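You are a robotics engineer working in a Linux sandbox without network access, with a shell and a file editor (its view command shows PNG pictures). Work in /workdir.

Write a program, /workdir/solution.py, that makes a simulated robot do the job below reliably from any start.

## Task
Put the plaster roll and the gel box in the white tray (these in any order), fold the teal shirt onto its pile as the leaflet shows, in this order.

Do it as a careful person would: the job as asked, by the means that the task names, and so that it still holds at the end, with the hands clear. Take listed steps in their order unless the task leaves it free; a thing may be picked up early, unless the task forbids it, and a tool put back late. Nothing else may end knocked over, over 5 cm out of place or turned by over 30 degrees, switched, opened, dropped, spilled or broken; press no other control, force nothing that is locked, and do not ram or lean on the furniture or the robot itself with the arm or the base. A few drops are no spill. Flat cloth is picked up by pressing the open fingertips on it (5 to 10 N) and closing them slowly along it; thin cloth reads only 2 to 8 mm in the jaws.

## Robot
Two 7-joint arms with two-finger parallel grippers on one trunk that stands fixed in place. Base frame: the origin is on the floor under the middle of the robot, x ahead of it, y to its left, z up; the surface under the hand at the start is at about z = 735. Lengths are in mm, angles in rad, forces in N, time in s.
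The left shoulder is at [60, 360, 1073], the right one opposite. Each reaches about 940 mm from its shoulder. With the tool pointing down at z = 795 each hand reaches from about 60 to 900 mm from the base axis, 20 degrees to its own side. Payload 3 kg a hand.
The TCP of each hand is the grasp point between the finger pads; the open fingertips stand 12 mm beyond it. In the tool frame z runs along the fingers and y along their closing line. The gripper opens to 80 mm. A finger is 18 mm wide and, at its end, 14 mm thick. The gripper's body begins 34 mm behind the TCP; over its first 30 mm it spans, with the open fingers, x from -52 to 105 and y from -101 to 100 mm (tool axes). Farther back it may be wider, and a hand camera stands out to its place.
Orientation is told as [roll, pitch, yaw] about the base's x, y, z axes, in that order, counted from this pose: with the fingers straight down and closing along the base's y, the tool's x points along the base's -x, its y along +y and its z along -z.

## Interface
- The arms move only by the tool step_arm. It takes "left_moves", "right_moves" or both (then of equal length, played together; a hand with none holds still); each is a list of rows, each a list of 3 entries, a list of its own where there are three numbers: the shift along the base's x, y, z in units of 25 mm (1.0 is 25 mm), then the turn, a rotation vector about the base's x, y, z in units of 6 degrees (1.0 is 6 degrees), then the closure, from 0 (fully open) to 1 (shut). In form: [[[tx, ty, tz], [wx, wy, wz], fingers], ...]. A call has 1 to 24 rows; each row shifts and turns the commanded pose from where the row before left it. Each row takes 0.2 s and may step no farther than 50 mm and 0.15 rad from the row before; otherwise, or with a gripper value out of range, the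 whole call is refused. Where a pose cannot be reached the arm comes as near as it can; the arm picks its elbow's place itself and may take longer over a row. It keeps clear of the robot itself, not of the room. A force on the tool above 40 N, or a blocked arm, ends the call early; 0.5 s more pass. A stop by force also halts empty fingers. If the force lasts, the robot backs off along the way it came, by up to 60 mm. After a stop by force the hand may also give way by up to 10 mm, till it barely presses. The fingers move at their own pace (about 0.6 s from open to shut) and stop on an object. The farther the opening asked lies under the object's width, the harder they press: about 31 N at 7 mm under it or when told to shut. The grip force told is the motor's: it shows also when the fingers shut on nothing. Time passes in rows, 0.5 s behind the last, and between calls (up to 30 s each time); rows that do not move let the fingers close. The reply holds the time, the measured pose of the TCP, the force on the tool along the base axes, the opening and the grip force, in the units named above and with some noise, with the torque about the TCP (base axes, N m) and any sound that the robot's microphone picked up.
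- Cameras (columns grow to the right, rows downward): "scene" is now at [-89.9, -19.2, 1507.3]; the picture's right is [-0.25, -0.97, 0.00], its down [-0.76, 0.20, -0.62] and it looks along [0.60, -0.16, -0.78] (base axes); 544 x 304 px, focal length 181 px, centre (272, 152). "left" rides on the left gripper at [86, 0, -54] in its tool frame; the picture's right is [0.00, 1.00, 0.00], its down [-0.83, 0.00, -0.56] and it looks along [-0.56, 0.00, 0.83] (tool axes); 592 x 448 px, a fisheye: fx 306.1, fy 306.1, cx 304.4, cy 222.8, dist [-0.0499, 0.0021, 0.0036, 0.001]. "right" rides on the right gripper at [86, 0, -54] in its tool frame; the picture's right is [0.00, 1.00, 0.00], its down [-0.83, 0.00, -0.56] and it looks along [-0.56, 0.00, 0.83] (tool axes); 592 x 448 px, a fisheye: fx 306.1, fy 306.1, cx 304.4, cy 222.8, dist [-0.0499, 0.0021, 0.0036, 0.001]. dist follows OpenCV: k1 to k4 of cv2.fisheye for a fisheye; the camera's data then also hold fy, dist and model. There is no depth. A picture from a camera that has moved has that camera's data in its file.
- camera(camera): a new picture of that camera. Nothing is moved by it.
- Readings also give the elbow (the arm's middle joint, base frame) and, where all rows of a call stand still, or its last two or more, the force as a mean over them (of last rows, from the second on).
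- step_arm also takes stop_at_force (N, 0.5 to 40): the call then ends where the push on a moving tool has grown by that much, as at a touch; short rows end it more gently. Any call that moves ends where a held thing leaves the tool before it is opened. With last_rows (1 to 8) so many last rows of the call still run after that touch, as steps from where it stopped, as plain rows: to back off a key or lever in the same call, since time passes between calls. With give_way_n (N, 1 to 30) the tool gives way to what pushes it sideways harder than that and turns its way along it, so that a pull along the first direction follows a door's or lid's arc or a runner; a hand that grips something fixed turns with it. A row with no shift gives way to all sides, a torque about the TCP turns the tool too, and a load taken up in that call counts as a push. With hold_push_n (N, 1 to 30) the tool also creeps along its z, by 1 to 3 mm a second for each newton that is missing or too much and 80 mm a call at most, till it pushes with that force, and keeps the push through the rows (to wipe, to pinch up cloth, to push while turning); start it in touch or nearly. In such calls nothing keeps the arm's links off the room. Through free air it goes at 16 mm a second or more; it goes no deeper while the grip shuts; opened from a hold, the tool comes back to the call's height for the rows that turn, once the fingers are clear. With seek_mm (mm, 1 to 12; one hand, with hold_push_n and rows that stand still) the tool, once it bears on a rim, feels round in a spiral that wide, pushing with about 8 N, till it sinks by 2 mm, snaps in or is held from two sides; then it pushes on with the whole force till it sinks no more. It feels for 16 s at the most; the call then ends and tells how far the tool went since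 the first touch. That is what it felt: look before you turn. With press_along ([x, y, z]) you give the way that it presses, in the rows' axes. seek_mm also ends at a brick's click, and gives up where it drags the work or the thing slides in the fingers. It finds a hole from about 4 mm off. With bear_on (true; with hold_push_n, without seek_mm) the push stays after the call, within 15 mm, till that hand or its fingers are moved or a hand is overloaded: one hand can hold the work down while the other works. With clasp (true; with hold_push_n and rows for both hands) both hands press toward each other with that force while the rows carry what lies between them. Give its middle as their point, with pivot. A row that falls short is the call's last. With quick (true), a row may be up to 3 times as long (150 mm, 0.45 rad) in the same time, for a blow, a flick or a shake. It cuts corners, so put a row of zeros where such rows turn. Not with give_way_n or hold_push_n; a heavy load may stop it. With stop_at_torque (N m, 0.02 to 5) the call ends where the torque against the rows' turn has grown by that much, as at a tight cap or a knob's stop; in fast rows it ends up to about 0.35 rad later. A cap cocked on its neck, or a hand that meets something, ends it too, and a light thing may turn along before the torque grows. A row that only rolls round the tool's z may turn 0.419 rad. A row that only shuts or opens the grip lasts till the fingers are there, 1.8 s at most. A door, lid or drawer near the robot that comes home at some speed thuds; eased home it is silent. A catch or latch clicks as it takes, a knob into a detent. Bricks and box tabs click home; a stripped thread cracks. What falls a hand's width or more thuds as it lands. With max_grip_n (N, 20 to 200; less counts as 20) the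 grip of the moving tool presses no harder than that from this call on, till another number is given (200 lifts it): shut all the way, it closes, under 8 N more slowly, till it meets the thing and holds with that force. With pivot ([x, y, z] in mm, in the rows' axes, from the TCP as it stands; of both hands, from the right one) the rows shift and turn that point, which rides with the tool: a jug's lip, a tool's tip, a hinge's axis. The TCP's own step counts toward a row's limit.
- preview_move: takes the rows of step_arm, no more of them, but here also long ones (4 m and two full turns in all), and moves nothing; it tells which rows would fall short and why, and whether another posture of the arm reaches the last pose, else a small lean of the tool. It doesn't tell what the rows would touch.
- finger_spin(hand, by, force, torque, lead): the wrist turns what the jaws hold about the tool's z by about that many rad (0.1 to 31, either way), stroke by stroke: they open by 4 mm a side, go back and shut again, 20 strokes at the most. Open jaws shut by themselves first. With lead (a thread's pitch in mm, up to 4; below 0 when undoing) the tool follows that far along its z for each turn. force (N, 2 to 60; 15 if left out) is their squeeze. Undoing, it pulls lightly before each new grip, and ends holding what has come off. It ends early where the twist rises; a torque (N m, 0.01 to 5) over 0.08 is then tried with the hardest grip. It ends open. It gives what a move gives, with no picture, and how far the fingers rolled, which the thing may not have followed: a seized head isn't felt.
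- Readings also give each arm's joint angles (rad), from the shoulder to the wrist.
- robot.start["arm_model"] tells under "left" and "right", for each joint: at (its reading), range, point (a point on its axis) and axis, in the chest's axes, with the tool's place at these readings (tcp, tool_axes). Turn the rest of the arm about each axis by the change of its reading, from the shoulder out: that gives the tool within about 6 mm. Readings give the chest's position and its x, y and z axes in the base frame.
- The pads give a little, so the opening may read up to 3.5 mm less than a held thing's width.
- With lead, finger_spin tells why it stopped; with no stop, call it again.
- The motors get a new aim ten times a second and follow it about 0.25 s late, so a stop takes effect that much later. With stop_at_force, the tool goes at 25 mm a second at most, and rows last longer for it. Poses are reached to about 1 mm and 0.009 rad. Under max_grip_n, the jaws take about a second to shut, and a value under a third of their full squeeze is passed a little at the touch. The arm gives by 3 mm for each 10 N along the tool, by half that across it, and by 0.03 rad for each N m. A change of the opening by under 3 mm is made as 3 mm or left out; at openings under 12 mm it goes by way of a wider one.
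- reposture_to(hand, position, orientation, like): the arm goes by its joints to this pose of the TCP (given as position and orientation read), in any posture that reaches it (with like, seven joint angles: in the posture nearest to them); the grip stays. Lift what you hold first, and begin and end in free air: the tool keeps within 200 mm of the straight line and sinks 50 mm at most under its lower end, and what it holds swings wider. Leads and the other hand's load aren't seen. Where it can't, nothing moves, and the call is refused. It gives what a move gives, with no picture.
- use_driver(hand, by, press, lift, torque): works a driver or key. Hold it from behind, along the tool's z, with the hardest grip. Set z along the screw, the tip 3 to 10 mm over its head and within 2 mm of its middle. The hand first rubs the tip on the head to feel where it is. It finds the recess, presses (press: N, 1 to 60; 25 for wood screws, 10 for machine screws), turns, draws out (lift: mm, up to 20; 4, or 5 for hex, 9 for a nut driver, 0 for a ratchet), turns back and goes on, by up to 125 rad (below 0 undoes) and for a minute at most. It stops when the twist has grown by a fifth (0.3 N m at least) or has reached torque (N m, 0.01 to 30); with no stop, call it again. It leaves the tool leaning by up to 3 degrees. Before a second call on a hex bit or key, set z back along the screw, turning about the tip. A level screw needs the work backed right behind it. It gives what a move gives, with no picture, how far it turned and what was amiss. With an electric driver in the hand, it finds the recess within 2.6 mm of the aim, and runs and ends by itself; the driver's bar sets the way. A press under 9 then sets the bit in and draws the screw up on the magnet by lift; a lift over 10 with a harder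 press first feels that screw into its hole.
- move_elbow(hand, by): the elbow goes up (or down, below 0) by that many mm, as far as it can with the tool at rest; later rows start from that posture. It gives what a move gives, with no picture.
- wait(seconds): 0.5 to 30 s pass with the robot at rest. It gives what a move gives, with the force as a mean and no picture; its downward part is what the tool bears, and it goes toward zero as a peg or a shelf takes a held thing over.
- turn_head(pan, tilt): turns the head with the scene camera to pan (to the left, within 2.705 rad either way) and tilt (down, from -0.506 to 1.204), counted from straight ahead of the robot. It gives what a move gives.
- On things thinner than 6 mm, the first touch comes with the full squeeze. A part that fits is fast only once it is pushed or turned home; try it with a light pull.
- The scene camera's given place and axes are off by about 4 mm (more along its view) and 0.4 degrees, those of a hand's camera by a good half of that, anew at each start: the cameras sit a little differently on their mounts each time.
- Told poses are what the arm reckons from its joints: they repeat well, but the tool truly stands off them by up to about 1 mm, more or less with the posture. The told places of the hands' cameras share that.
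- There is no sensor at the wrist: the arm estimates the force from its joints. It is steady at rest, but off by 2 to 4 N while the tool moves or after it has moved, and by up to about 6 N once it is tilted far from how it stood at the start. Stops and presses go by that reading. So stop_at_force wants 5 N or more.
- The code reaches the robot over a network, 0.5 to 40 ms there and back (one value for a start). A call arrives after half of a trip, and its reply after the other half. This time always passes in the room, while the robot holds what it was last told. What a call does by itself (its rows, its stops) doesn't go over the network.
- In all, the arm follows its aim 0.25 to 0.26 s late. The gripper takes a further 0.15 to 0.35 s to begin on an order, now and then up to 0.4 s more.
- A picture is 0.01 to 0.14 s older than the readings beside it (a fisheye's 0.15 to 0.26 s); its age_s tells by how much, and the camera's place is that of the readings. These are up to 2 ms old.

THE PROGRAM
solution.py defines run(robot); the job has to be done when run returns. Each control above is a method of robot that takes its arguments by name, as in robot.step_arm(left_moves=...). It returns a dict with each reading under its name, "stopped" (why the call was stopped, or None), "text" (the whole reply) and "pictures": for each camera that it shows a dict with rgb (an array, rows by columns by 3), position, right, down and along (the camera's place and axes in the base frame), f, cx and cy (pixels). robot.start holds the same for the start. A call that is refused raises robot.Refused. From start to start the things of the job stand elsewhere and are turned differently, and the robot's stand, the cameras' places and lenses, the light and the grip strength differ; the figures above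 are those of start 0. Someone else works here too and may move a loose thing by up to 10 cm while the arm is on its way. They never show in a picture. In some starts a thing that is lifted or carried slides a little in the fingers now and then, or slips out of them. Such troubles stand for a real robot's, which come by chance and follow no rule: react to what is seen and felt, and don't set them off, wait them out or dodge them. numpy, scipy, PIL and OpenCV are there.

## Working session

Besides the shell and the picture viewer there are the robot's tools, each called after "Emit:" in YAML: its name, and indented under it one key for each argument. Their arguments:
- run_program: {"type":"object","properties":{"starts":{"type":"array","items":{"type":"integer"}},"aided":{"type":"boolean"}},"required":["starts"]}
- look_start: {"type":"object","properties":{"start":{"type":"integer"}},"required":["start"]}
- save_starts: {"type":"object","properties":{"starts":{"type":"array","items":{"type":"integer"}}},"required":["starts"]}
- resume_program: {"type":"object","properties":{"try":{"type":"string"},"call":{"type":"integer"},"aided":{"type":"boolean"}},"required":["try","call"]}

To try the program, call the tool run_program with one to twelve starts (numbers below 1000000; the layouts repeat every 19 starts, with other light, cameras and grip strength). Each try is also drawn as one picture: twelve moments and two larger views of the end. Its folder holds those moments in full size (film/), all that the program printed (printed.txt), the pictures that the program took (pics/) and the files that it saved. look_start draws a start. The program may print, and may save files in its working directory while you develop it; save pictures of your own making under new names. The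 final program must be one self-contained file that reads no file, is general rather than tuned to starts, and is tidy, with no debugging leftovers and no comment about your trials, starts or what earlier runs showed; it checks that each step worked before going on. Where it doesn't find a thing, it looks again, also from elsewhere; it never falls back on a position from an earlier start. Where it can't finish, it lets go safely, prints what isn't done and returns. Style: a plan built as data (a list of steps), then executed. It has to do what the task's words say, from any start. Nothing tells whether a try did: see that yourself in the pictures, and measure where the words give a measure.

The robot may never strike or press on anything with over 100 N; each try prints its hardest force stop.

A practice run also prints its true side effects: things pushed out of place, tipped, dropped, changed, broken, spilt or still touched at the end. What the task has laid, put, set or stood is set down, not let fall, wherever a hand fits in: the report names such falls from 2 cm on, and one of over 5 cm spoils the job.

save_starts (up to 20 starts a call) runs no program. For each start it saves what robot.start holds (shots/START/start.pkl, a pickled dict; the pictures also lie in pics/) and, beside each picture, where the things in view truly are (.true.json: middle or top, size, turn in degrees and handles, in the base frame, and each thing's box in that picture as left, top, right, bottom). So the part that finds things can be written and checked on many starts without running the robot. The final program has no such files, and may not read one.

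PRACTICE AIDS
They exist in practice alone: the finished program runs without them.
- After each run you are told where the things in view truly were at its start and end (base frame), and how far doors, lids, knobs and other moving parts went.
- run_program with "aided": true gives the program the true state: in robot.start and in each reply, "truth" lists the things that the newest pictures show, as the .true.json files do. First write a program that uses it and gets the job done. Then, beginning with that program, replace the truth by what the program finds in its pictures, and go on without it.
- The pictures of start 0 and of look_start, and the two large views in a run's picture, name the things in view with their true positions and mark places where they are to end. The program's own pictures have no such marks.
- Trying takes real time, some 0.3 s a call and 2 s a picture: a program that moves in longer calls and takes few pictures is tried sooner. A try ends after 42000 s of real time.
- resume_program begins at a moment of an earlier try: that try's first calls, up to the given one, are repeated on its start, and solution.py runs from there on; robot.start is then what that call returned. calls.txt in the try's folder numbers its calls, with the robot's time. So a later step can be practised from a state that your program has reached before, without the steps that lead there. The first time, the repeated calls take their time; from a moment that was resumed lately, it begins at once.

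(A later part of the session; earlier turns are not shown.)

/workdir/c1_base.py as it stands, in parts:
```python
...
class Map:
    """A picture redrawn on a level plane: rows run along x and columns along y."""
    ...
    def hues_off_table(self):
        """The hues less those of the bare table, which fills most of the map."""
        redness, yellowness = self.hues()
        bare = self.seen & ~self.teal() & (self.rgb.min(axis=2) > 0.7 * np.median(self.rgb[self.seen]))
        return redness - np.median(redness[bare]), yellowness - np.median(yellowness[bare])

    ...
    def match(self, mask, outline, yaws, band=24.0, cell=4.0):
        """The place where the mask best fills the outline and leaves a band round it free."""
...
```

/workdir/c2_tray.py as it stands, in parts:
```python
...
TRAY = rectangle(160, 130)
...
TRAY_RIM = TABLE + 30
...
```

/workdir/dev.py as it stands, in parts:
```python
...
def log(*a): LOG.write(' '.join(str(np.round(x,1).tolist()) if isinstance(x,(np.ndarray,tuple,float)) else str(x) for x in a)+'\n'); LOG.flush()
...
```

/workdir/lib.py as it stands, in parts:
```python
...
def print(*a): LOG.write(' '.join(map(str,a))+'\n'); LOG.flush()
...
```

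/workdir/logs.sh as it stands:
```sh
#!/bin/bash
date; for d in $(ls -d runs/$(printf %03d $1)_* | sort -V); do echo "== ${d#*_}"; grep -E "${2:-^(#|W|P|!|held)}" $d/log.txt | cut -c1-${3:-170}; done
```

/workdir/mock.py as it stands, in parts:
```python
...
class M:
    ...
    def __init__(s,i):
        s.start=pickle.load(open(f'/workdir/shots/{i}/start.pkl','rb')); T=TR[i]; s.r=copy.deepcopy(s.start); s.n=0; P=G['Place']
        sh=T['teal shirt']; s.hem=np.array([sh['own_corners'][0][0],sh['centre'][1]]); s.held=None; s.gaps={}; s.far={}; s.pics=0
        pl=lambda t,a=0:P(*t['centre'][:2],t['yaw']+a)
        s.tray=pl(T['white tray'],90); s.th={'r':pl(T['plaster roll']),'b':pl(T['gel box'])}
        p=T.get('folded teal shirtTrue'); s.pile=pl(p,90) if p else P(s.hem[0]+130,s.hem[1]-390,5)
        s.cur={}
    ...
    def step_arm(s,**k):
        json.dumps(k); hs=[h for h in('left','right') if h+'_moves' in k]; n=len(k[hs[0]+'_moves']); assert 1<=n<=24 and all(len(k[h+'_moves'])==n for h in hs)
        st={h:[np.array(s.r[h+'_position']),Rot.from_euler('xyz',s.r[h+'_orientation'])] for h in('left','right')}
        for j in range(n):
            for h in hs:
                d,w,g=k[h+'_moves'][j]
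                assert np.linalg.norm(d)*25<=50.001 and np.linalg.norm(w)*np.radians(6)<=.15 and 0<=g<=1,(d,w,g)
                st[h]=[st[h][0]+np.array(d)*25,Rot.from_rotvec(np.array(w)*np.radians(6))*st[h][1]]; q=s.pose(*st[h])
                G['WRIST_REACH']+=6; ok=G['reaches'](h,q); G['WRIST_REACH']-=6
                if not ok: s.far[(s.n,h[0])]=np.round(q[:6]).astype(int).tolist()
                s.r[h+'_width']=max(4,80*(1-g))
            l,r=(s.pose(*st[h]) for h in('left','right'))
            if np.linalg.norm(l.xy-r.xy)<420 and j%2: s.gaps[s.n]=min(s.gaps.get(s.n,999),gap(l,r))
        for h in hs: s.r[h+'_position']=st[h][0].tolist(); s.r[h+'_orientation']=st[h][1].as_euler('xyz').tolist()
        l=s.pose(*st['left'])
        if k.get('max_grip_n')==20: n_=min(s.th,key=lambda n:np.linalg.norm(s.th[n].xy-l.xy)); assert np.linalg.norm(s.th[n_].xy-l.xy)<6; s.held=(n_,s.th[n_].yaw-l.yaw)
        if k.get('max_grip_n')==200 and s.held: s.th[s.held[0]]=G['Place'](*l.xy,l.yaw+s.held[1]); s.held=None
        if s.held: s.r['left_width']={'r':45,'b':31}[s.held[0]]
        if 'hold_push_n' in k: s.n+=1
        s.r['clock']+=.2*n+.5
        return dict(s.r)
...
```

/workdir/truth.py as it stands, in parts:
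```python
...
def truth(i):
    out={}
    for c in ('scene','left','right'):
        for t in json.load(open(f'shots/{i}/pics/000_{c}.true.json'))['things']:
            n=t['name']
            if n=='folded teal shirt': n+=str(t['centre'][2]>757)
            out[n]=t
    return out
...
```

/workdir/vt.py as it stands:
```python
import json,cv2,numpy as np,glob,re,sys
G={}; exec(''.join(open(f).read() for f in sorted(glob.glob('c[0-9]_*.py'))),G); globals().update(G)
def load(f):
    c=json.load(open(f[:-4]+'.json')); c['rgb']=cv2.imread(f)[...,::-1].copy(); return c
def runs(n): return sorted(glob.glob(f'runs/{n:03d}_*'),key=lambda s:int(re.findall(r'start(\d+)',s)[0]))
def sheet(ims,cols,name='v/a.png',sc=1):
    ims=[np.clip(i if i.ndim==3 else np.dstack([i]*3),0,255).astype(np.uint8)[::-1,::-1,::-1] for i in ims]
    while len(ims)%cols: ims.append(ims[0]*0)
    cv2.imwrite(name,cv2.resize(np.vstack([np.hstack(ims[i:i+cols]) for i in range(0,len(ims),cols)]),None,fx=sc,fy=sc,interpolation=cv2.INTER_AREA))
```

View /workdir/v/a.png

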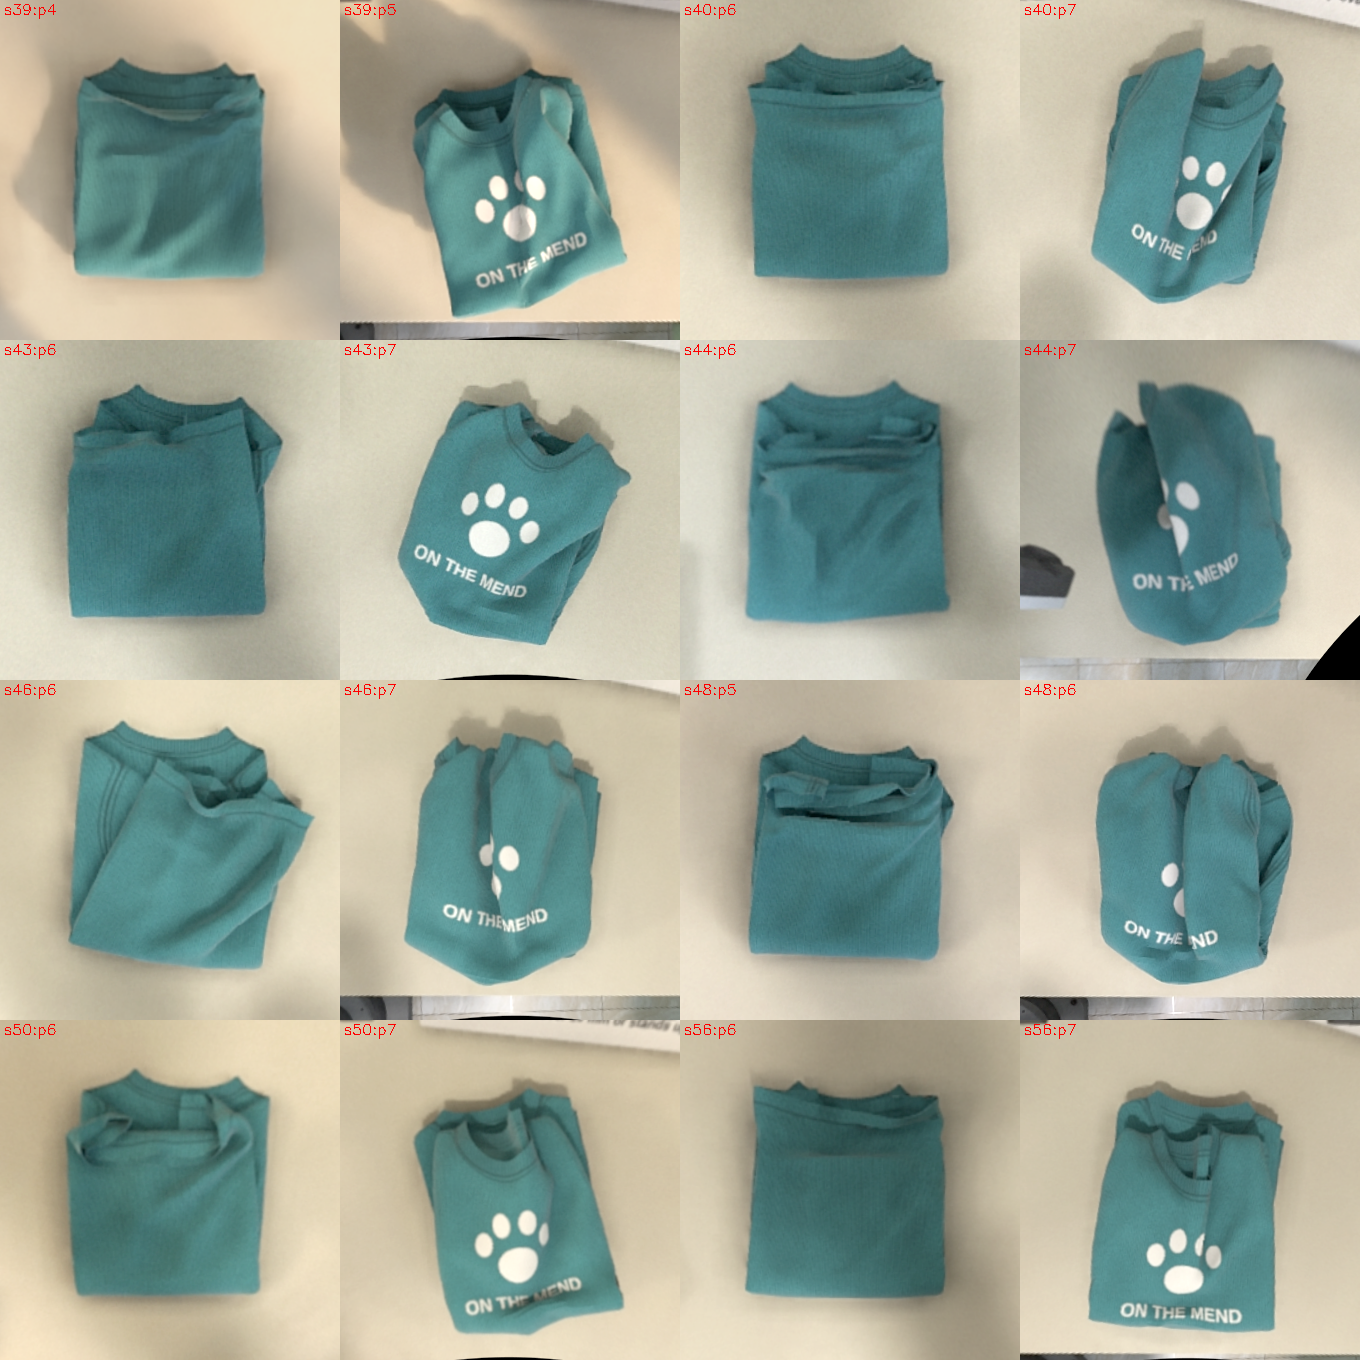

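```bash
cd /workdir && python3 - <<'E'
import glob,cv2,numpy as np
rows=[]
for s in (40,46,48,56):
    d=f'runs/010_start{s}'; sc=sorted(glob.glob(d+'/pics/*_scene.png'))[-1]; n=int(sc.split('/')[-1][:3])
    a=cv2.imread(f'{d}/pics/{n-2:03d}_right.png'); b=cv2.imread(f'{d}/pics/{n+1:03d}_right.png')
    rows.append(np.hstack([a,b,cv2.imread(d+'/q0.png'),cv2.imread(d+'/q1.png')]))
cv2.imwrite('v/a.png',cv2.resize(np.vstack(rows),None,fx=.66,fy=.66,interpolation=cv2.INTER_AREA))
E
./logs.sh 10 '^(#|W|P|!|top|over|pile|changed)' 112 | tr -d "'" | grep -v 'force on the tool changed' | awk '/^(W|changed|over|pile)/{printf "%s; ",$0;next}{print}' | sed 's/changed/c/g' | cut -c1-210 | grep -v 'joint 7' | head -120
```

```text
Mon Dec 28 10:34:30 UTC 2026
== start39
# {release: B, cuff: (292, 230), lay_roll: 35, bulge: 1.6, end_depth: 36}
P [430.0, -297.0, -0.1] L [157, 157, 158, 243, 129] R [166, 164, 163, 248, 49]
c 0.0; W 4.1 2.9; P [395.8, -148.9, 1.6] L [90, 95, 93, 90, 86] R [164, 165, 165, 248, 138]
c 0.0; W 4.1 3.6; P [378.4, -147.8, 0.2] L [89, 94, 94, 91, 85] R [84, 94, 95, 91, 96]
c 0.0; W 7.2 3.8; pile [556.2, -719.5, 13.1] 763.6; P [655.2, -150.7, -0.2] ext [[-107.0, 101.0], [-93.0, 92.0]]
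c 0.0; W 5.3; over [556.0, -719.7, 13.2, 764.0]; top [-3.3, -8.7, 8.7, 773.4]
P [556.2, -719.5, 13.1] ext [[-133.0, 88.0], [-89.0, 86.0]]
== start40
# {release: D, cuff: (310, 241), lay_roll: 35, bulge: 1.6, end_depth: 36}
P [378.3, -150.9, -0.6] L [163, 164, 164, 253, 143] R [165, 164, 164, 247, 145]
c 0.0; W 3.8 3.4; P [357.2, -177.4, 0.9] L [92, 94, 91, 86, 83] R [163, 165, 165, 246, 138]
P [357.2, -176.5, 1.0] L [92, 94, 92, 86, 83] R [164, 166, 165, 247, 137]
! 73.2 left hand out of reach row 15 (row 15: the arm would meet the other arm; short by 44.0 mm and 0.017 rad)
c 0.0; W 3.7 3.6; P [335.3, -151.7, -0.8] L [92, 94, 90, 87, 84] R [93, 99, 98, 94, 86]
P [343.0, -151.5, -0.4] L [94, 94, 90, 86, 82] R [94, 98, 98, 94, 87]
c 0.0; W 4.2 5.4; pile [526.7, -563.3, -10.3] 768.6; P [643.9, -160.5, 0.3] ext [[-108.0, 117.0], [-97.0, 95.0]]
c 0.0; W 7.0; over [530.8, -562.1, -10.1, 770.6]; top None
P [526.7, -563.3, -10.3] ext [[-132.0, 114.0], [-85.0, 81.0]]
! 170.6 right hand out of reac row 13 (row 13: joint 4 at its end (1 is at the shoulder); short by 7.0 mm and 0.
== start41
# {release: E, cuff: (292, 230), lay_roll: 20, bulge: 1.6, end_depth: 36}
== start42
# {release: B, cuff: (310, 241), lay_roll: 20, bulge: 1.6, end_depth: 46}
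== start43
# {release: D, cuff: (292, 230), lay_roll: 35, bulge: 1.6, end_depth: 46}
P [479.5, -198.5, -0.1] L [161, 163, 163, 249, 141] R [165, 164, 164, 248, 147]
c 0.0; W 4.2 2.5; P [434.0, -121.6, 3.1] L [91, 96, 91, 89, 84] R [162, 165, 165, 247, 139]
P [426.2, -121.0, 3.2] L [90, 96, 92, 89, 84] R [163, 165, 166, 243, 157]
c 0.0; W 3.7 4.0; P [426.0, -104.8, 0.5] L [88, 95, 94, 89, 81] R [78, 91, 96, 94, 104]
P [423.8, -103.4, 0.6] L [87, 95, 93, 89, 80] R [78, 91, 96, 93, 103]
c 0.0; W 2.8 6.9; pile [639.9, -601.6, -27.6] 765.2; P [643.7, -121.8, 0.2] ext [[-107.0, 115.0], [-106.0, 100.0]]
c 0.0; W 4.8; over [640.2, -601.5, -27.4, 766.2]; ! 141.9 right hand out of reac row 4 (row 4: joint 6 at its end (1 is at the shoulder); short by 15.0 mm and 0.0
top [10.3, 5.2, 1.2, 797.2]
P [639.9, -601.6, -27.6] ext [[-131.0, 98.0], [-94.0, 92.0]]
== start44
# {release: E, cuff: (310, 241), lay_roll: 35, bulge: 1.6, end_depth: 46}
P [473.9, -199.9, -0.4] L [162, 163, 162, 248, 143] R [164, 164, 164, 248, 145]
c 0.0; W 3.9 4.1; P [441.7, -77.3, 0.9] L [92, 92, 95, 94, 86] R [164, 164, 163, 247, 146]
P [440.0, -77.8, 0.9] L [92, 93, 94, 95, 87] R [164, 164, 163, 245, 148]
c 0.0; W 3.8 4.2; P [438.7, -84.3, 1.0] L [91, 93, 95, 94, 86] R [94, 99, 102, 102, 102]
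P [438.0, -84.3, 1.0] L [90, 93, 95, 94, 85] R [94, 99, 102, 102, 101]
c 0.0; W 2.8 4.6; pile [575.6, -550.8, 3.3] 769.1; P [667.9, -89.5, 2.0] ext [[-110.0, 120.0], [-94.0, 102.0]]
c 0.0; W 4.8; over [582.0, -553.3, 3.6, 769.6]; ! 147.9 right hand out of reac row 7 (row 7: joint 5, 6 at its end (1 is at the shoulder); short by 16.0 mm and 
! 149.2 right hand out of reac row 1 (row 1: joint 5, 6 at its end (1 is at the shoulder); short by 17.0 mm and 
! 150.1 right hand out of reac row 1 (row 1: joint 5, 6 at its end (1 is at the shoulder); short by 18.0 mm and 
! 150.9 right hand out of reac row 1 (row 1: joint 5, 6 at its end (1 is at the shoulder); short by 19.0 mm and 
! 151.7 right hand out of reac row 1 (row 1: joint 5, 6 at its end (1 is at the shoulder); short by 23.0 mm and 
! 152.5 right hand out of reac row 1 (row 1: joint 5, 6 at its end (1 is at the shoulder); short by 7.0 mm and 0
top None
! 153.3 right hand out of reac row 1 (row 1: joint 5, 6 at its end (1 is at the shoulder); short by 16.0 mm and 
P [575.6, -550.8, 3.3] ext [[-131.0, 122.0], [-93.0, 88.0]]
! 154.1 right hand out of reac row 1 (row 1: joint 5, 6 at its end (1 is at the shoulder); short by 4.0 mm and 0
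! 157.2 right hand out of reac row 4 (row 4: joint 5, 6 at its end (1 is at the shoulder); short by 21.0 mm and 
! 157.9 right hand out of reac row 1 (row 1: joint 5, 6 at its end (1 is at the shoulder); short by 4.0 mm and 0
! 158.7 right hand out of reac row 1 (row 1: joint 5, 6 at its end (1 is at the shoulder); short by 18.0 mm and 
== start46
# {release: B, cuff: (292, 230), lay_roll: 20, bulge: 1.1, end_depth: 36}
P [383.1, -248.2, -0.8] L [161, 163, 164, 253, 144] R [165, 164, 163, 247, 147]
c 0.0; W 3.7 2.2; ! 63.4 right hand out of reac row 2 (row 2: the arm would meet the robots body; short by 33.0 mm and 0.0 rad)
P [344.4, -196.7, -0.7] L [97, 97, 93, 88, 85] R [163, 164, 165, 246, 139]
P [346.6, -196.3, -0.6] L [96, 97, 93, 89, 86] R [164, 165, 165, 247, 135]
c 0.0; W 3.5 3.7; P [331.5, -198.5, -1.2] L [98, 96, 92, 90, 86] R [86, 95, 100, 101, 99]
P [340.4, -200.2, -1.0] L [99, 97, 93, 90, 86] R [86, 95, 99, 102, 98]
c 0.0; W 6.4 4.6; ! 112.2 left hand out of reach row 15 (row 15: joint 1 at its end (1 is at the shoulder); short by 15.0 mm and 0
! 114.3 left hand out of reach row 2 (row 2: joint 1 at its end (1 is at the shoulder); short by 5.0 mm and 0.0 
pile [500.0, -580.9, -4.9] 769.1; P [587.1, -213.6, -4.1] ext [[-113.0, 117.0], [-133.0, 93.0]]
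c 0.0; W 4.4; over [501.4, -581.6, -4.0, 768.3]; top None
P [500.0, -580.9, -4.9] ext [[-132.0, 110.0], [-84.0, 93.0]]
! 170.7 right hand out of reac row 10 (row 10: joint 4 at its end (1 is at the shoulder); short by 13.0 mm and 0
== start47
# {release: D, cuff: (310, 241), lay_roll: 20, bulge: 1.1, end_depth: 36}
! stopped 25.9 stopped in row 4 (left hand): the held thing left the tool; the commanded pose is now the measure
P [431.7, -295.1, -0.5] L [162, 162, 163, 250, 144] R [165, 164, 163, 247, 46]
c 0.0; W 3.4 2.4; ! 62.6 left hand out of reach row 12 (row 12: the arm is stretched; short by 1.0 mm and 0.0 rad)
P [390.1, -173.5, 2.9] L [100, 98, 93, 85, 74] R [163, 165, 166, 245, 130]
P [393.2, -172.8, 2.7] L [100, 98, 93, 85, 74] R [164, 166, 167, 248, 126]
c 0.0; W 3.5 3.4; == start48
# {release: E, cuff: (292, 230), lay_roll: 35, bulge: 1.1, end_depth: 36}
P [433.6, -196.2, -0.6] L [158, 159, 161, 249, 137] R [165, 165, 163, 248, 142]
c 0.0; W 3.4 3.8; P [401.8, -140.5, 0.9] L [91, 94, 94, 92, 91] R [164, 164, 165, 247, 140]
P [396.6, -140.0, 0.9] L [91, 93, 94, 92, 91] R [165, 165, 164, 244, 153]
c 0.0; W 2.2 3.4; P [384.3, -152.3, 1.5] L [90, 95, 95, 92, 89] R [82, 92, 94, 89, 101]
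c 0.0; W 4.5 6.2; pile [554.6, -590.9, -5.1] 762.5; P [645.3, -146.5, -3.0] ext [[-107.0, 102.0], [-97.0, 93.0]]
c 0.0; W 4.1; over [552.5, -585.7, -4.5, 765.9]; top None
P [554.6, -590.9, -5.1] ext [[-131.0, 91.0], [-98.0, 92.0]]
== start50
# {release: B, cuff: (310, 241), lay_roll: 35, bulge: 1.1, end_depth: 46}
P [382.8, -244.4, -0.2] L [154, 156, 156, 242, 131] R [165, 164, 164, 249, 141]
c 0.0; W 3.4 2.1; ! 63.8 right hand out of reac row 2 (row 2: the arm would meet the robots body; short by 21.0 mm and 0.0 rad)
P [344.4, -155.2, -1.7] L [88, 91, 95, 97, 99] R [166, 164, 163, 248, 29]
P [344.6, -156.3, -1.6] L [87, 90, 94, 97, 99] R [169, 168, 166, 249, 133]
c 0.0; W 3.1 4.4; P [322.1, -148.5, -2.6] L [89, 91, 93, 98, 99] R [29, 92, 94, 91, 86]
P [322.2, -147.8, -2.4] L [90, 91, 94, 99, 100] R [80, 92, 94, 90, 86]
c 0.0; W 4.4 6.2; ! 113.8 left hand out of reach row 17 (row 17: joint 1, 2 at its end (1 is at the shoulder); short by 26.0 mm an
! 115.6 left hand out of reach row 2 (row 2: joint 1, 2 at its end (1 is at the shoulder); short by 8.0 mm and 0
pile [537.4, -657.6, 13.9] 762.2; P [628.3, -166.7, -3.2] ext [[-107.0, 109.0], [-93.0, 101.0]]
c 0.0; W 6.2; over [536.2, -653.8, 14.2, 762.9]; top [-29.1, 4.2, -6.0, 781.3]
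P [537.4, -657.6, 13.9] ext [[-140.0, 88.0], [-81.0, 85.0]]
== start54
# {release: D, cuff: (292, 230), lay_roll: 20, bulge: 1.1, end_depth: 46}
== start56
# {release: E, cuff: (310, 241), lay_roll: 20, bulge: 1.1, end_depth: 46}
P [478.1, -199.3, -0.4] L [160, 160, 161, 248, 138] R [165, 164, 164, 248, 145]
c 0.0; W 3.6 2.4; P [442.0, -90.5, 1.5] L [89, 91, 91, 89, 84] R [165, 165, 164, 248, 140]
P [444.9, -90.0, 1.4] L [89, 91, 91, 89, 85] R [164, 165, 164, 250, 145]
c 0.0; W 4.8 2.6; P [434.4, -97.4, 0.4] L [88, 90, 91, 90, 86] R [93, 99, 100, 101, 99]
P [444.8, -95.6, 0.6] L [89, 91, 90, 89, 85] R [93, 99, 101, 102, 97]
c 0.0; W 6.6 5.2; pile [617.8, -596.8, -7.8] 764.9; P [666.3, -101.9, 0.3] ext [[-106.0, 100.0], [-93.0, 99.0]]
c 0.0; W 6.2; over [621.0, -595.6, -7.5, 765.1]; top [-49.2, -6.2, 2.1, 754.9]
P [617.8, -596.8, -7.8] ext [[-141.0, 89.0], [-97.0, 85.0]][ WARN:0@0.008] global loadsave.cpp:275 findDecoder imread_('runs/010_start40/pics/098_right.png'): can't open/read file: check file path/integrity
Traceback (most recent call last):
  File "<stdin>", line 6, in <module>
ValueError: all the input arrays must have same number of dimensions, but the array at index 0 has 1 dimension(s) and the array at index 1 has 3 dimension(s)
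```

View /workdir/v/a.png

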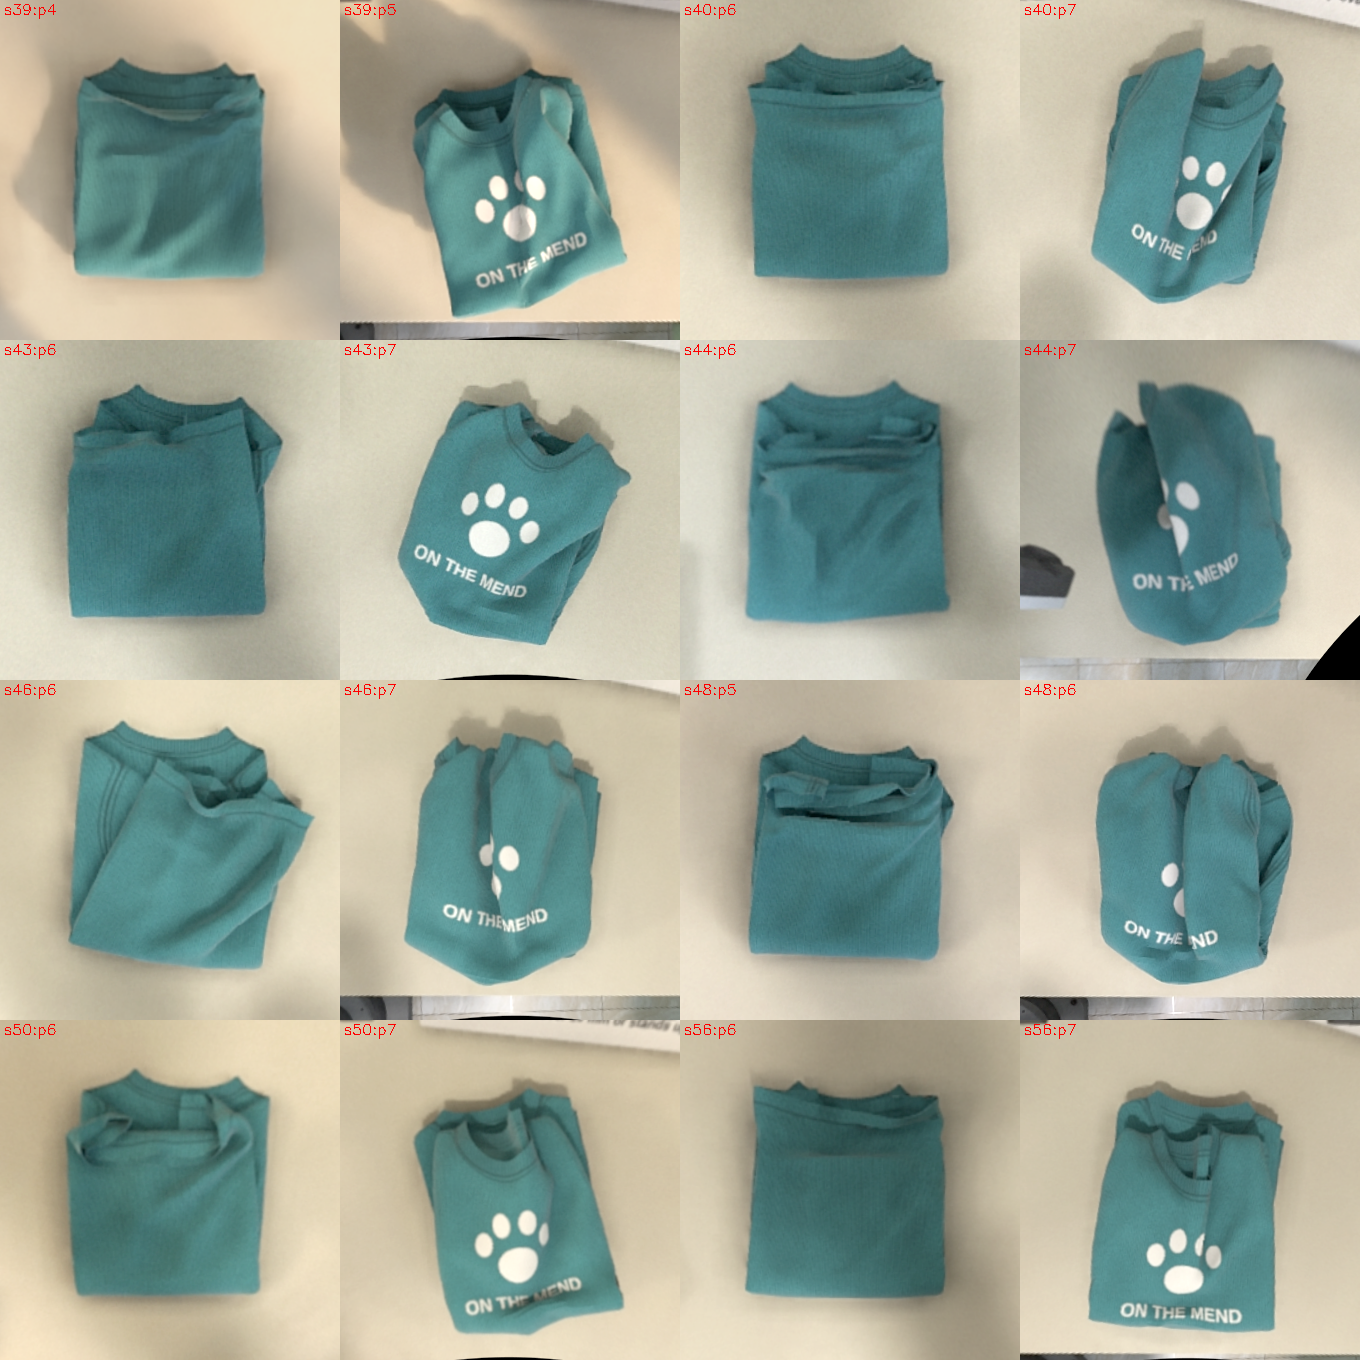

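```bash
cd /workdir && python3 - <<'E'
import glob,cv2,numpy as np,pickle
rows=[]
for s in (40,46,48,56):
    d=f'runs/010_start{s}'; sc=sorted(glob.glob(d+'/pics/*_scene.png'))[-1]; n=int(sc.split('/')[-1][:3])
    R=sorted(glob.glob(d+'/pics/*_right.png')); ns=[int(x.split('/')[-1][:3]) for x in R]
    i=max(k for k,m in enumerate(ns) if m<n); print(s,n,ns[-8:])
    rows.append(np.hstack([cv2.imread(R[i]),cv2.imread(R[i+1]),cv2.imread(d+'/q0.png'),cv2.imread(d+'/q1.png')]))
cv2.imwrite('v/a.png',cv2.resize(np.vstack(rows),None,fx=.6,fy=.6,interpolation=cv2.INTER_AREA))
s=pickle.load(open('shots/0/start.pkl','rb'))
print(s['arm_model'])
E
grep -A14 'W 6.4 4.6' runs/010_start46/log.txt | cut -c1-170 | head -8;  grep -B3 -A3 'other arm' runs/010_start40/log.txt | cut -c1-170; grep -B8 -m1 'out of reac' runs/010_start44/log.txt | grep -v ^Z| cut -c1-170
```

```text
40 100 [106, 109, 111, 113, 115, 117, 120, 123]
46 101 [107, 110, 112, 114, 116, 118, 121, 124]
48 97 [103, 106, 108, 110, 112, 114, 117, 120]
56 99 [88, 90, 97, 100, 103, 105, 108, 111]
{'left': {'at': [0.10873, -0.04887, 0.13387, 2.22303, 0.00785, 0.96656, 0.23771], 'range': [[-2.86234, 2.86234], [-1.72788, 1.72788], [-2.86234, 2.86234], [0.10472, 3.03687], [-2.86234, 2.86234], [-0.57596, 3.12414], [-3.64774, 2.07694]], 'point': [[60.0, 360.0, 0.0], [60.0, 360.0, 0.0], [44.6, 361.7, 315.6], [124.6, 341.9, 319.6], [477.2, 255.7, 169.5], [477.2, 255.7, 169.5], [562.8, 235.0, 62.6]], 'axis': [[0.0, 0.0, -1.0], [0.1085, 0.9941, 0.0], [0.0486, -0.0053, -0.9988], [0.24, 0.9707, 0.0065], [-0.8, 0.194, 0.5678], [0.2356, 0.9718, 0.0], [-0.0004, 0.0001, 1.0]], 'slides': [False, False, False, False, False, False, False], 'tcp': [562.8, 235.0, -37.4], 'tool_axes': [[-1.0, 0.0002, -0.0004], [0.0002, 1.0, -0.0001], [0.0004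, -0.0001, -1.0]]}, 'right': {'at': [0.08116, -0.07278, 0.0857, 2.1588, 0.00524, 1.05558, 0.16162], 'range': [[-2.86234, 2.86234], [-1.72788, 1.72788], [-2.86234, 2.86234], [0.10472, 3.03687], [-2.86234, 2.86234], [-0.57596, 3.12414], [-3.64774, 2.07694]], 'point': [[60.0, -360.0, 0.0], [60.0, -360.0, 0.0], [37.1, -361.9, 315.2], [118.2, -348.2, 321.1], [487.9, -286.7, 203.7], [487.9, -286.7, 203.7], [574.8, -272.5, 96.7]], 'axis': [[0.0, 0.0, 1.0], [-0.0811, 0.9967, 0.0], [-0.0725, -0.0059, 0.9973], [-0.1659, 0.9861, -0.0062], [0.8586, 0.1413, -0.4928], [-0.1633, 0.9866, -0.0016], [0.0001, -0.0016, -1.0]], 'slides': [False, False, False, False, False, False, False], 'tcp': [574.8, -272.7, -3.3], 'tool_axes': [[-1.0, -0.0025, -0.0001], [-0.0025, 1.0, -0.0016], [0.0001, -0.0016, -1.0]]}}
W 6.4 4.6
  m 112.2 20 l[558, -124, 887] F[-2, 0, -2] w6.4 r[567, -291, 884] F[0, 0, -1] w4.4 real 1313
! 112.2 left hand out of reach row 15 (row 15: joint 1 at its end (1 is at the shoulder); short by 15.0 mm and 0.0 rad)
  m 114.3 7 l[563, -122, 888] F[-1, 0, -3] w26.4 r[579, -291, 885] F[0, 0, -1] w25.5 real 1376
! 114.3 left hand out of reach row 2 (row 2: joint 1 at its end (1 is at the shoulder); short by 5.0 mm and 0.0 rad)
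  m 115.6 3 l[533, -82, 977] F[-1, 1, -1] w40.3 r[548, -331, 975] F[0, 0, -2] w39.6 real 1382
  m 119.5 13 l[431, 330, 1032] F[-1, 0, -1] w77.4 r[430, -400, 1032] F[0, -1, -1] w79.6 real 1392
  m 121.5 7 r[593, -600, 1021] F[0, -2, -1] w79.6 real 1396
Z 765.0 {'centre': [590.0, -202.0, 739.0], 'corners': [[713.0, -419.0, 737.0], [782.0, -87.0, 738.0], [362.0, -83.0, 738.0], [364.0, -341.0, 737.0]], 'top_z': 765.0, 'own
P [357.2, -176.5, 1.0] L [92, 94, 92, 86, 83] R [164, 166, 165, 247, 137]
  m 73.2 16 l[382, -286, 900] F[-1, -1, -1] w32.0 r[677, -402, 893] F[1, -2, 0] w31.7 real 627
! 73.2 left hand out of reach row 15 (row 15: the arm would meet the other arm; short by 44.0 mm and 0.017 rad)
Z 765.0 {'centre': [590.0, -202.0, 739.0], 'corners': [[713.0, -419.0, 737.0], [782.0, -87.0, 738.0], [362.0, -83.0, 738.0], [364.0, -341.0, 737.0]], 'top_z': 765.0, 'own
changed 0.0
  m 74.6 4 l[378, -329, 754] F[0, -1, -1] w32.0 r[678, -402, 754] F[1, -1, 0] w31.7 real 635
  m 137.8 24 r[711, -544, 1010] F[0, 2, 0] w4.5 real 1873
over [582.0, -553.3, 3.6, 769.6]
  m 143.6 15 r[456, -557, 806] F[2, 1, -1] w4.6 real 2068
  m 145.6 7 r[395, -562, 905] F[1, -1, 0] w23.5 real 2115
  m 147.9 15 r[488, -552, 957] F[0, 0, -1] w52.5 real 2120
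! 147.9 right hand out of reac row 7 (row 7: joint 5, 6 at its end (1 is at the shoulder); short by 16.0 mm and 0.122 rad)
```

View /workdir/v/a.png

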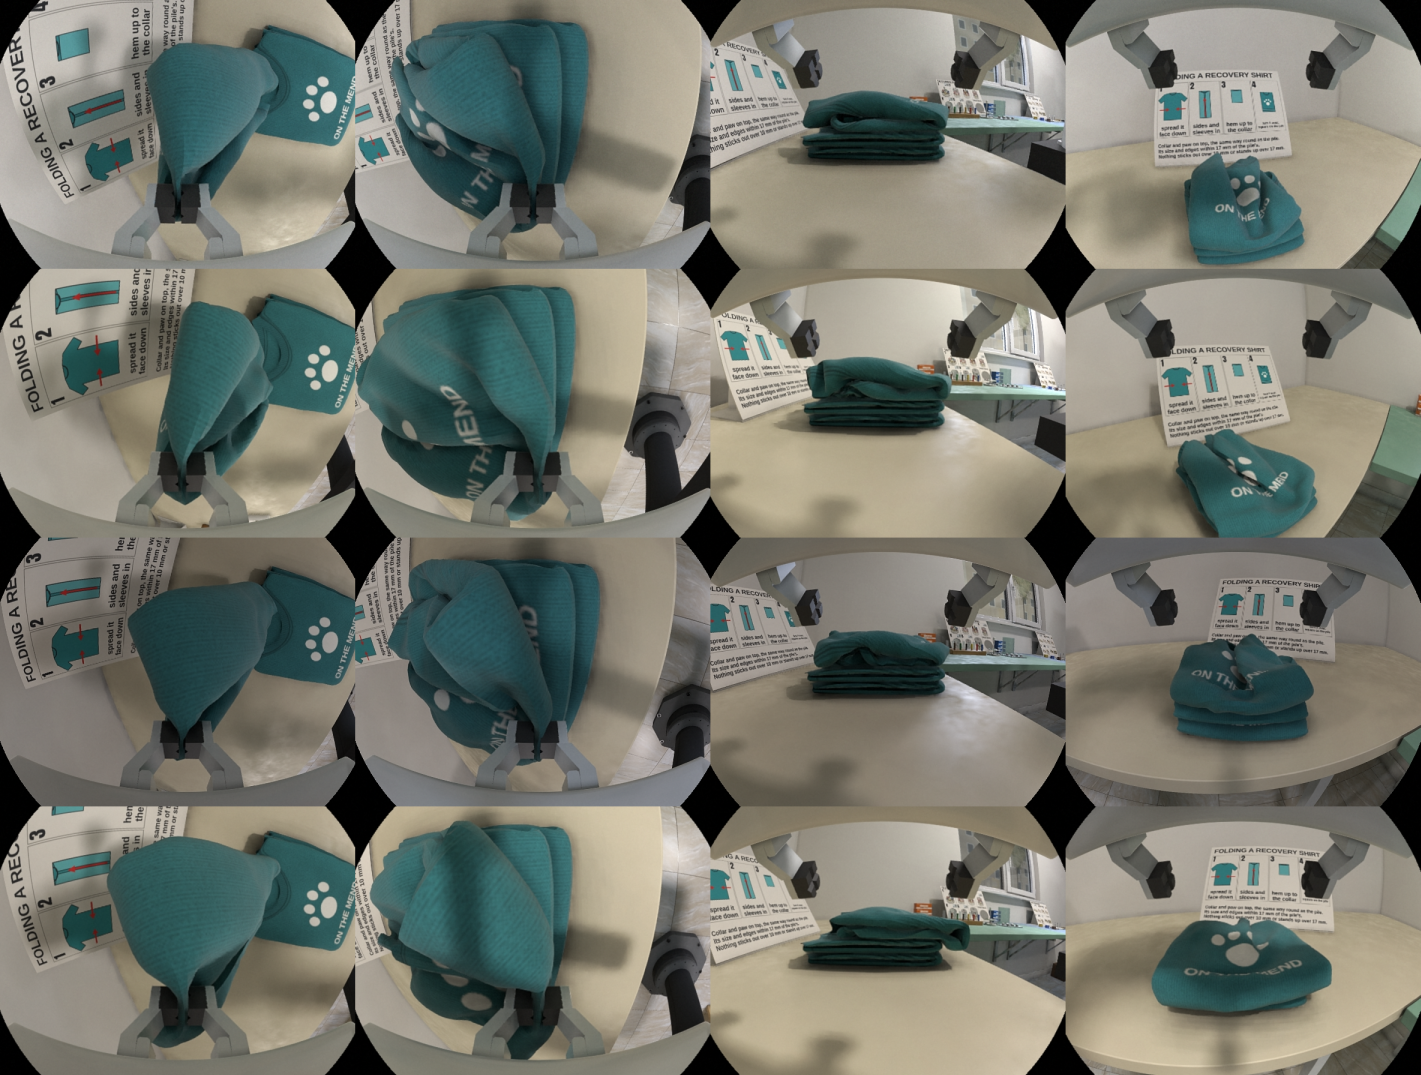

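```bash
cd /workdir && python3 - <<'E'
import glob,cv2,numpy as np,re
ims=[]
for s,r in ((39,'B'),(46,'B'),(50,'B*'),(40,'D*'),(43,'D'),(47,'D*'),(44,'E*'),(48,'E'),(56,'E*')):
    d=f'runs/010_start{s}'; f=sorted(glob.glob(d+'/o*.png'))[-1]; im=cv2.imread(f)[20:520,150:390]
    z=[]; 
    for l in open(d+'/log.txt'):
        if l[0]=='Z' and (not z or abs(z[-1]-float(l.split()[1]))>1.5): z.append(float(l.split()[1]))
    print(s,r,z)
    if s==47:
        from vt import *
        p=load(sorted(glob.glob(d+'/pics/*_right.png'))[-4]); im=np.clip(Map(p,740,(600,-150),250).rgb,0,255).astype(np.uint8)[::-1,::-1,::-1][:,130:370].copy()
    im=im.copy(); cv2.putText(im,f'{s} {r}',(3,14),0,.5,(0,0,255),1); ims.append(im)
ims.append(ims[0]*0)
cv2.imwrite('v/a.png',np.vstack([np.hstack(ims[:5]),np.hstack(ims[5:])]))
from vt import *
for s in (41,54):
    fs=sorted(glob.glob(f'runs/010_start{s}/pics/*_left.png')); T=json.load(open(f'runs/010_start{s}/truth.json'))['white tray']
    for f in fs[1:14]:
        p=load(f)
        if p['position'][2]<1000: continue
        view=Map(p,TRAY_RIM,np.array(p['position'][:2])+(100,0),300,1.5); r,y=view.hues_off_table(); w=-(r+y)
        col=(np.hypot(r,y)>.3)|(w<-.12); view.seen&=cv2.dilate(col.astype(np.uint8),np.ones((5,5)))==0
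        b=max((view.match((w>l)&view.seen,TRAY,range(-90,90,6),band=16) for l in(.025,.05,.08,.13)),key=lambda e:e[0])
        print(s,f[-12:-9],round(b[0],2),np.round(b[1].xy-T['centre'][:2]),end=' | ')
E
```

```text
39 B [743.0, 754.0, 763.0, 774.0, 1020.0, 832.0]
46 B [743.0, 753.0, 769.0, 780.0, 1020.0, 835.0]
50 B* [743.0, 753.0, 768.0, 778.0, 1021.0, 832.0, 826.0]
40 D* [743.0, 765.0, 768.0, 1013.0, 833.0]
43 D [743.0, 761.0, 763.0, 770.0, 1018.0, 824.0, 822.0]
47 D* [743.0, 770.0, 765.0]
44 E* [743.0, 768.0, 774.0, 1019.0, 827.0]
48 E [743.0, 754.0, 768.0, 775.0, 1014.0, 836.0, 832.0]
56 E* [743.0, 764.0, 779.0, 774.0, 1021.0, 833.0, 819.0]
41 003 0.79 [1. 0.] | 41 017 0.71 [2. 1.] | 41 019 0.7 [-1.  0.] | 41 033 0.5 [22.  1.] | 41 035 0.43 [-242. -246.] | 41 038 0.52 [1. 1.] | 41 040 0.53 [-227.  -80.] | 41 043 0.49 [ 17. -14.] | 41 045 0.47 [-204. -425.] | 41 047 0.54 [-266. -167.] | 41 050 0.49 [-185.  177.] | 54 003 0.83 [ 0. -2.] | 54 017 0.7 [-0.  1.] | 54 019 0.7 [0. 2.] | 54 033 0.52 [-0.  1.] | 54 035 0.54 [-268.  127.] | 54 037 0.5 [23. -1.] | 54 040 0.52 [-262.  -39.] | 54 042 0.47 [ 11. -14.] | 54 044 0.42 [-262.  -76.] | 54 047 0.63 [-274.  -94.] | 
```

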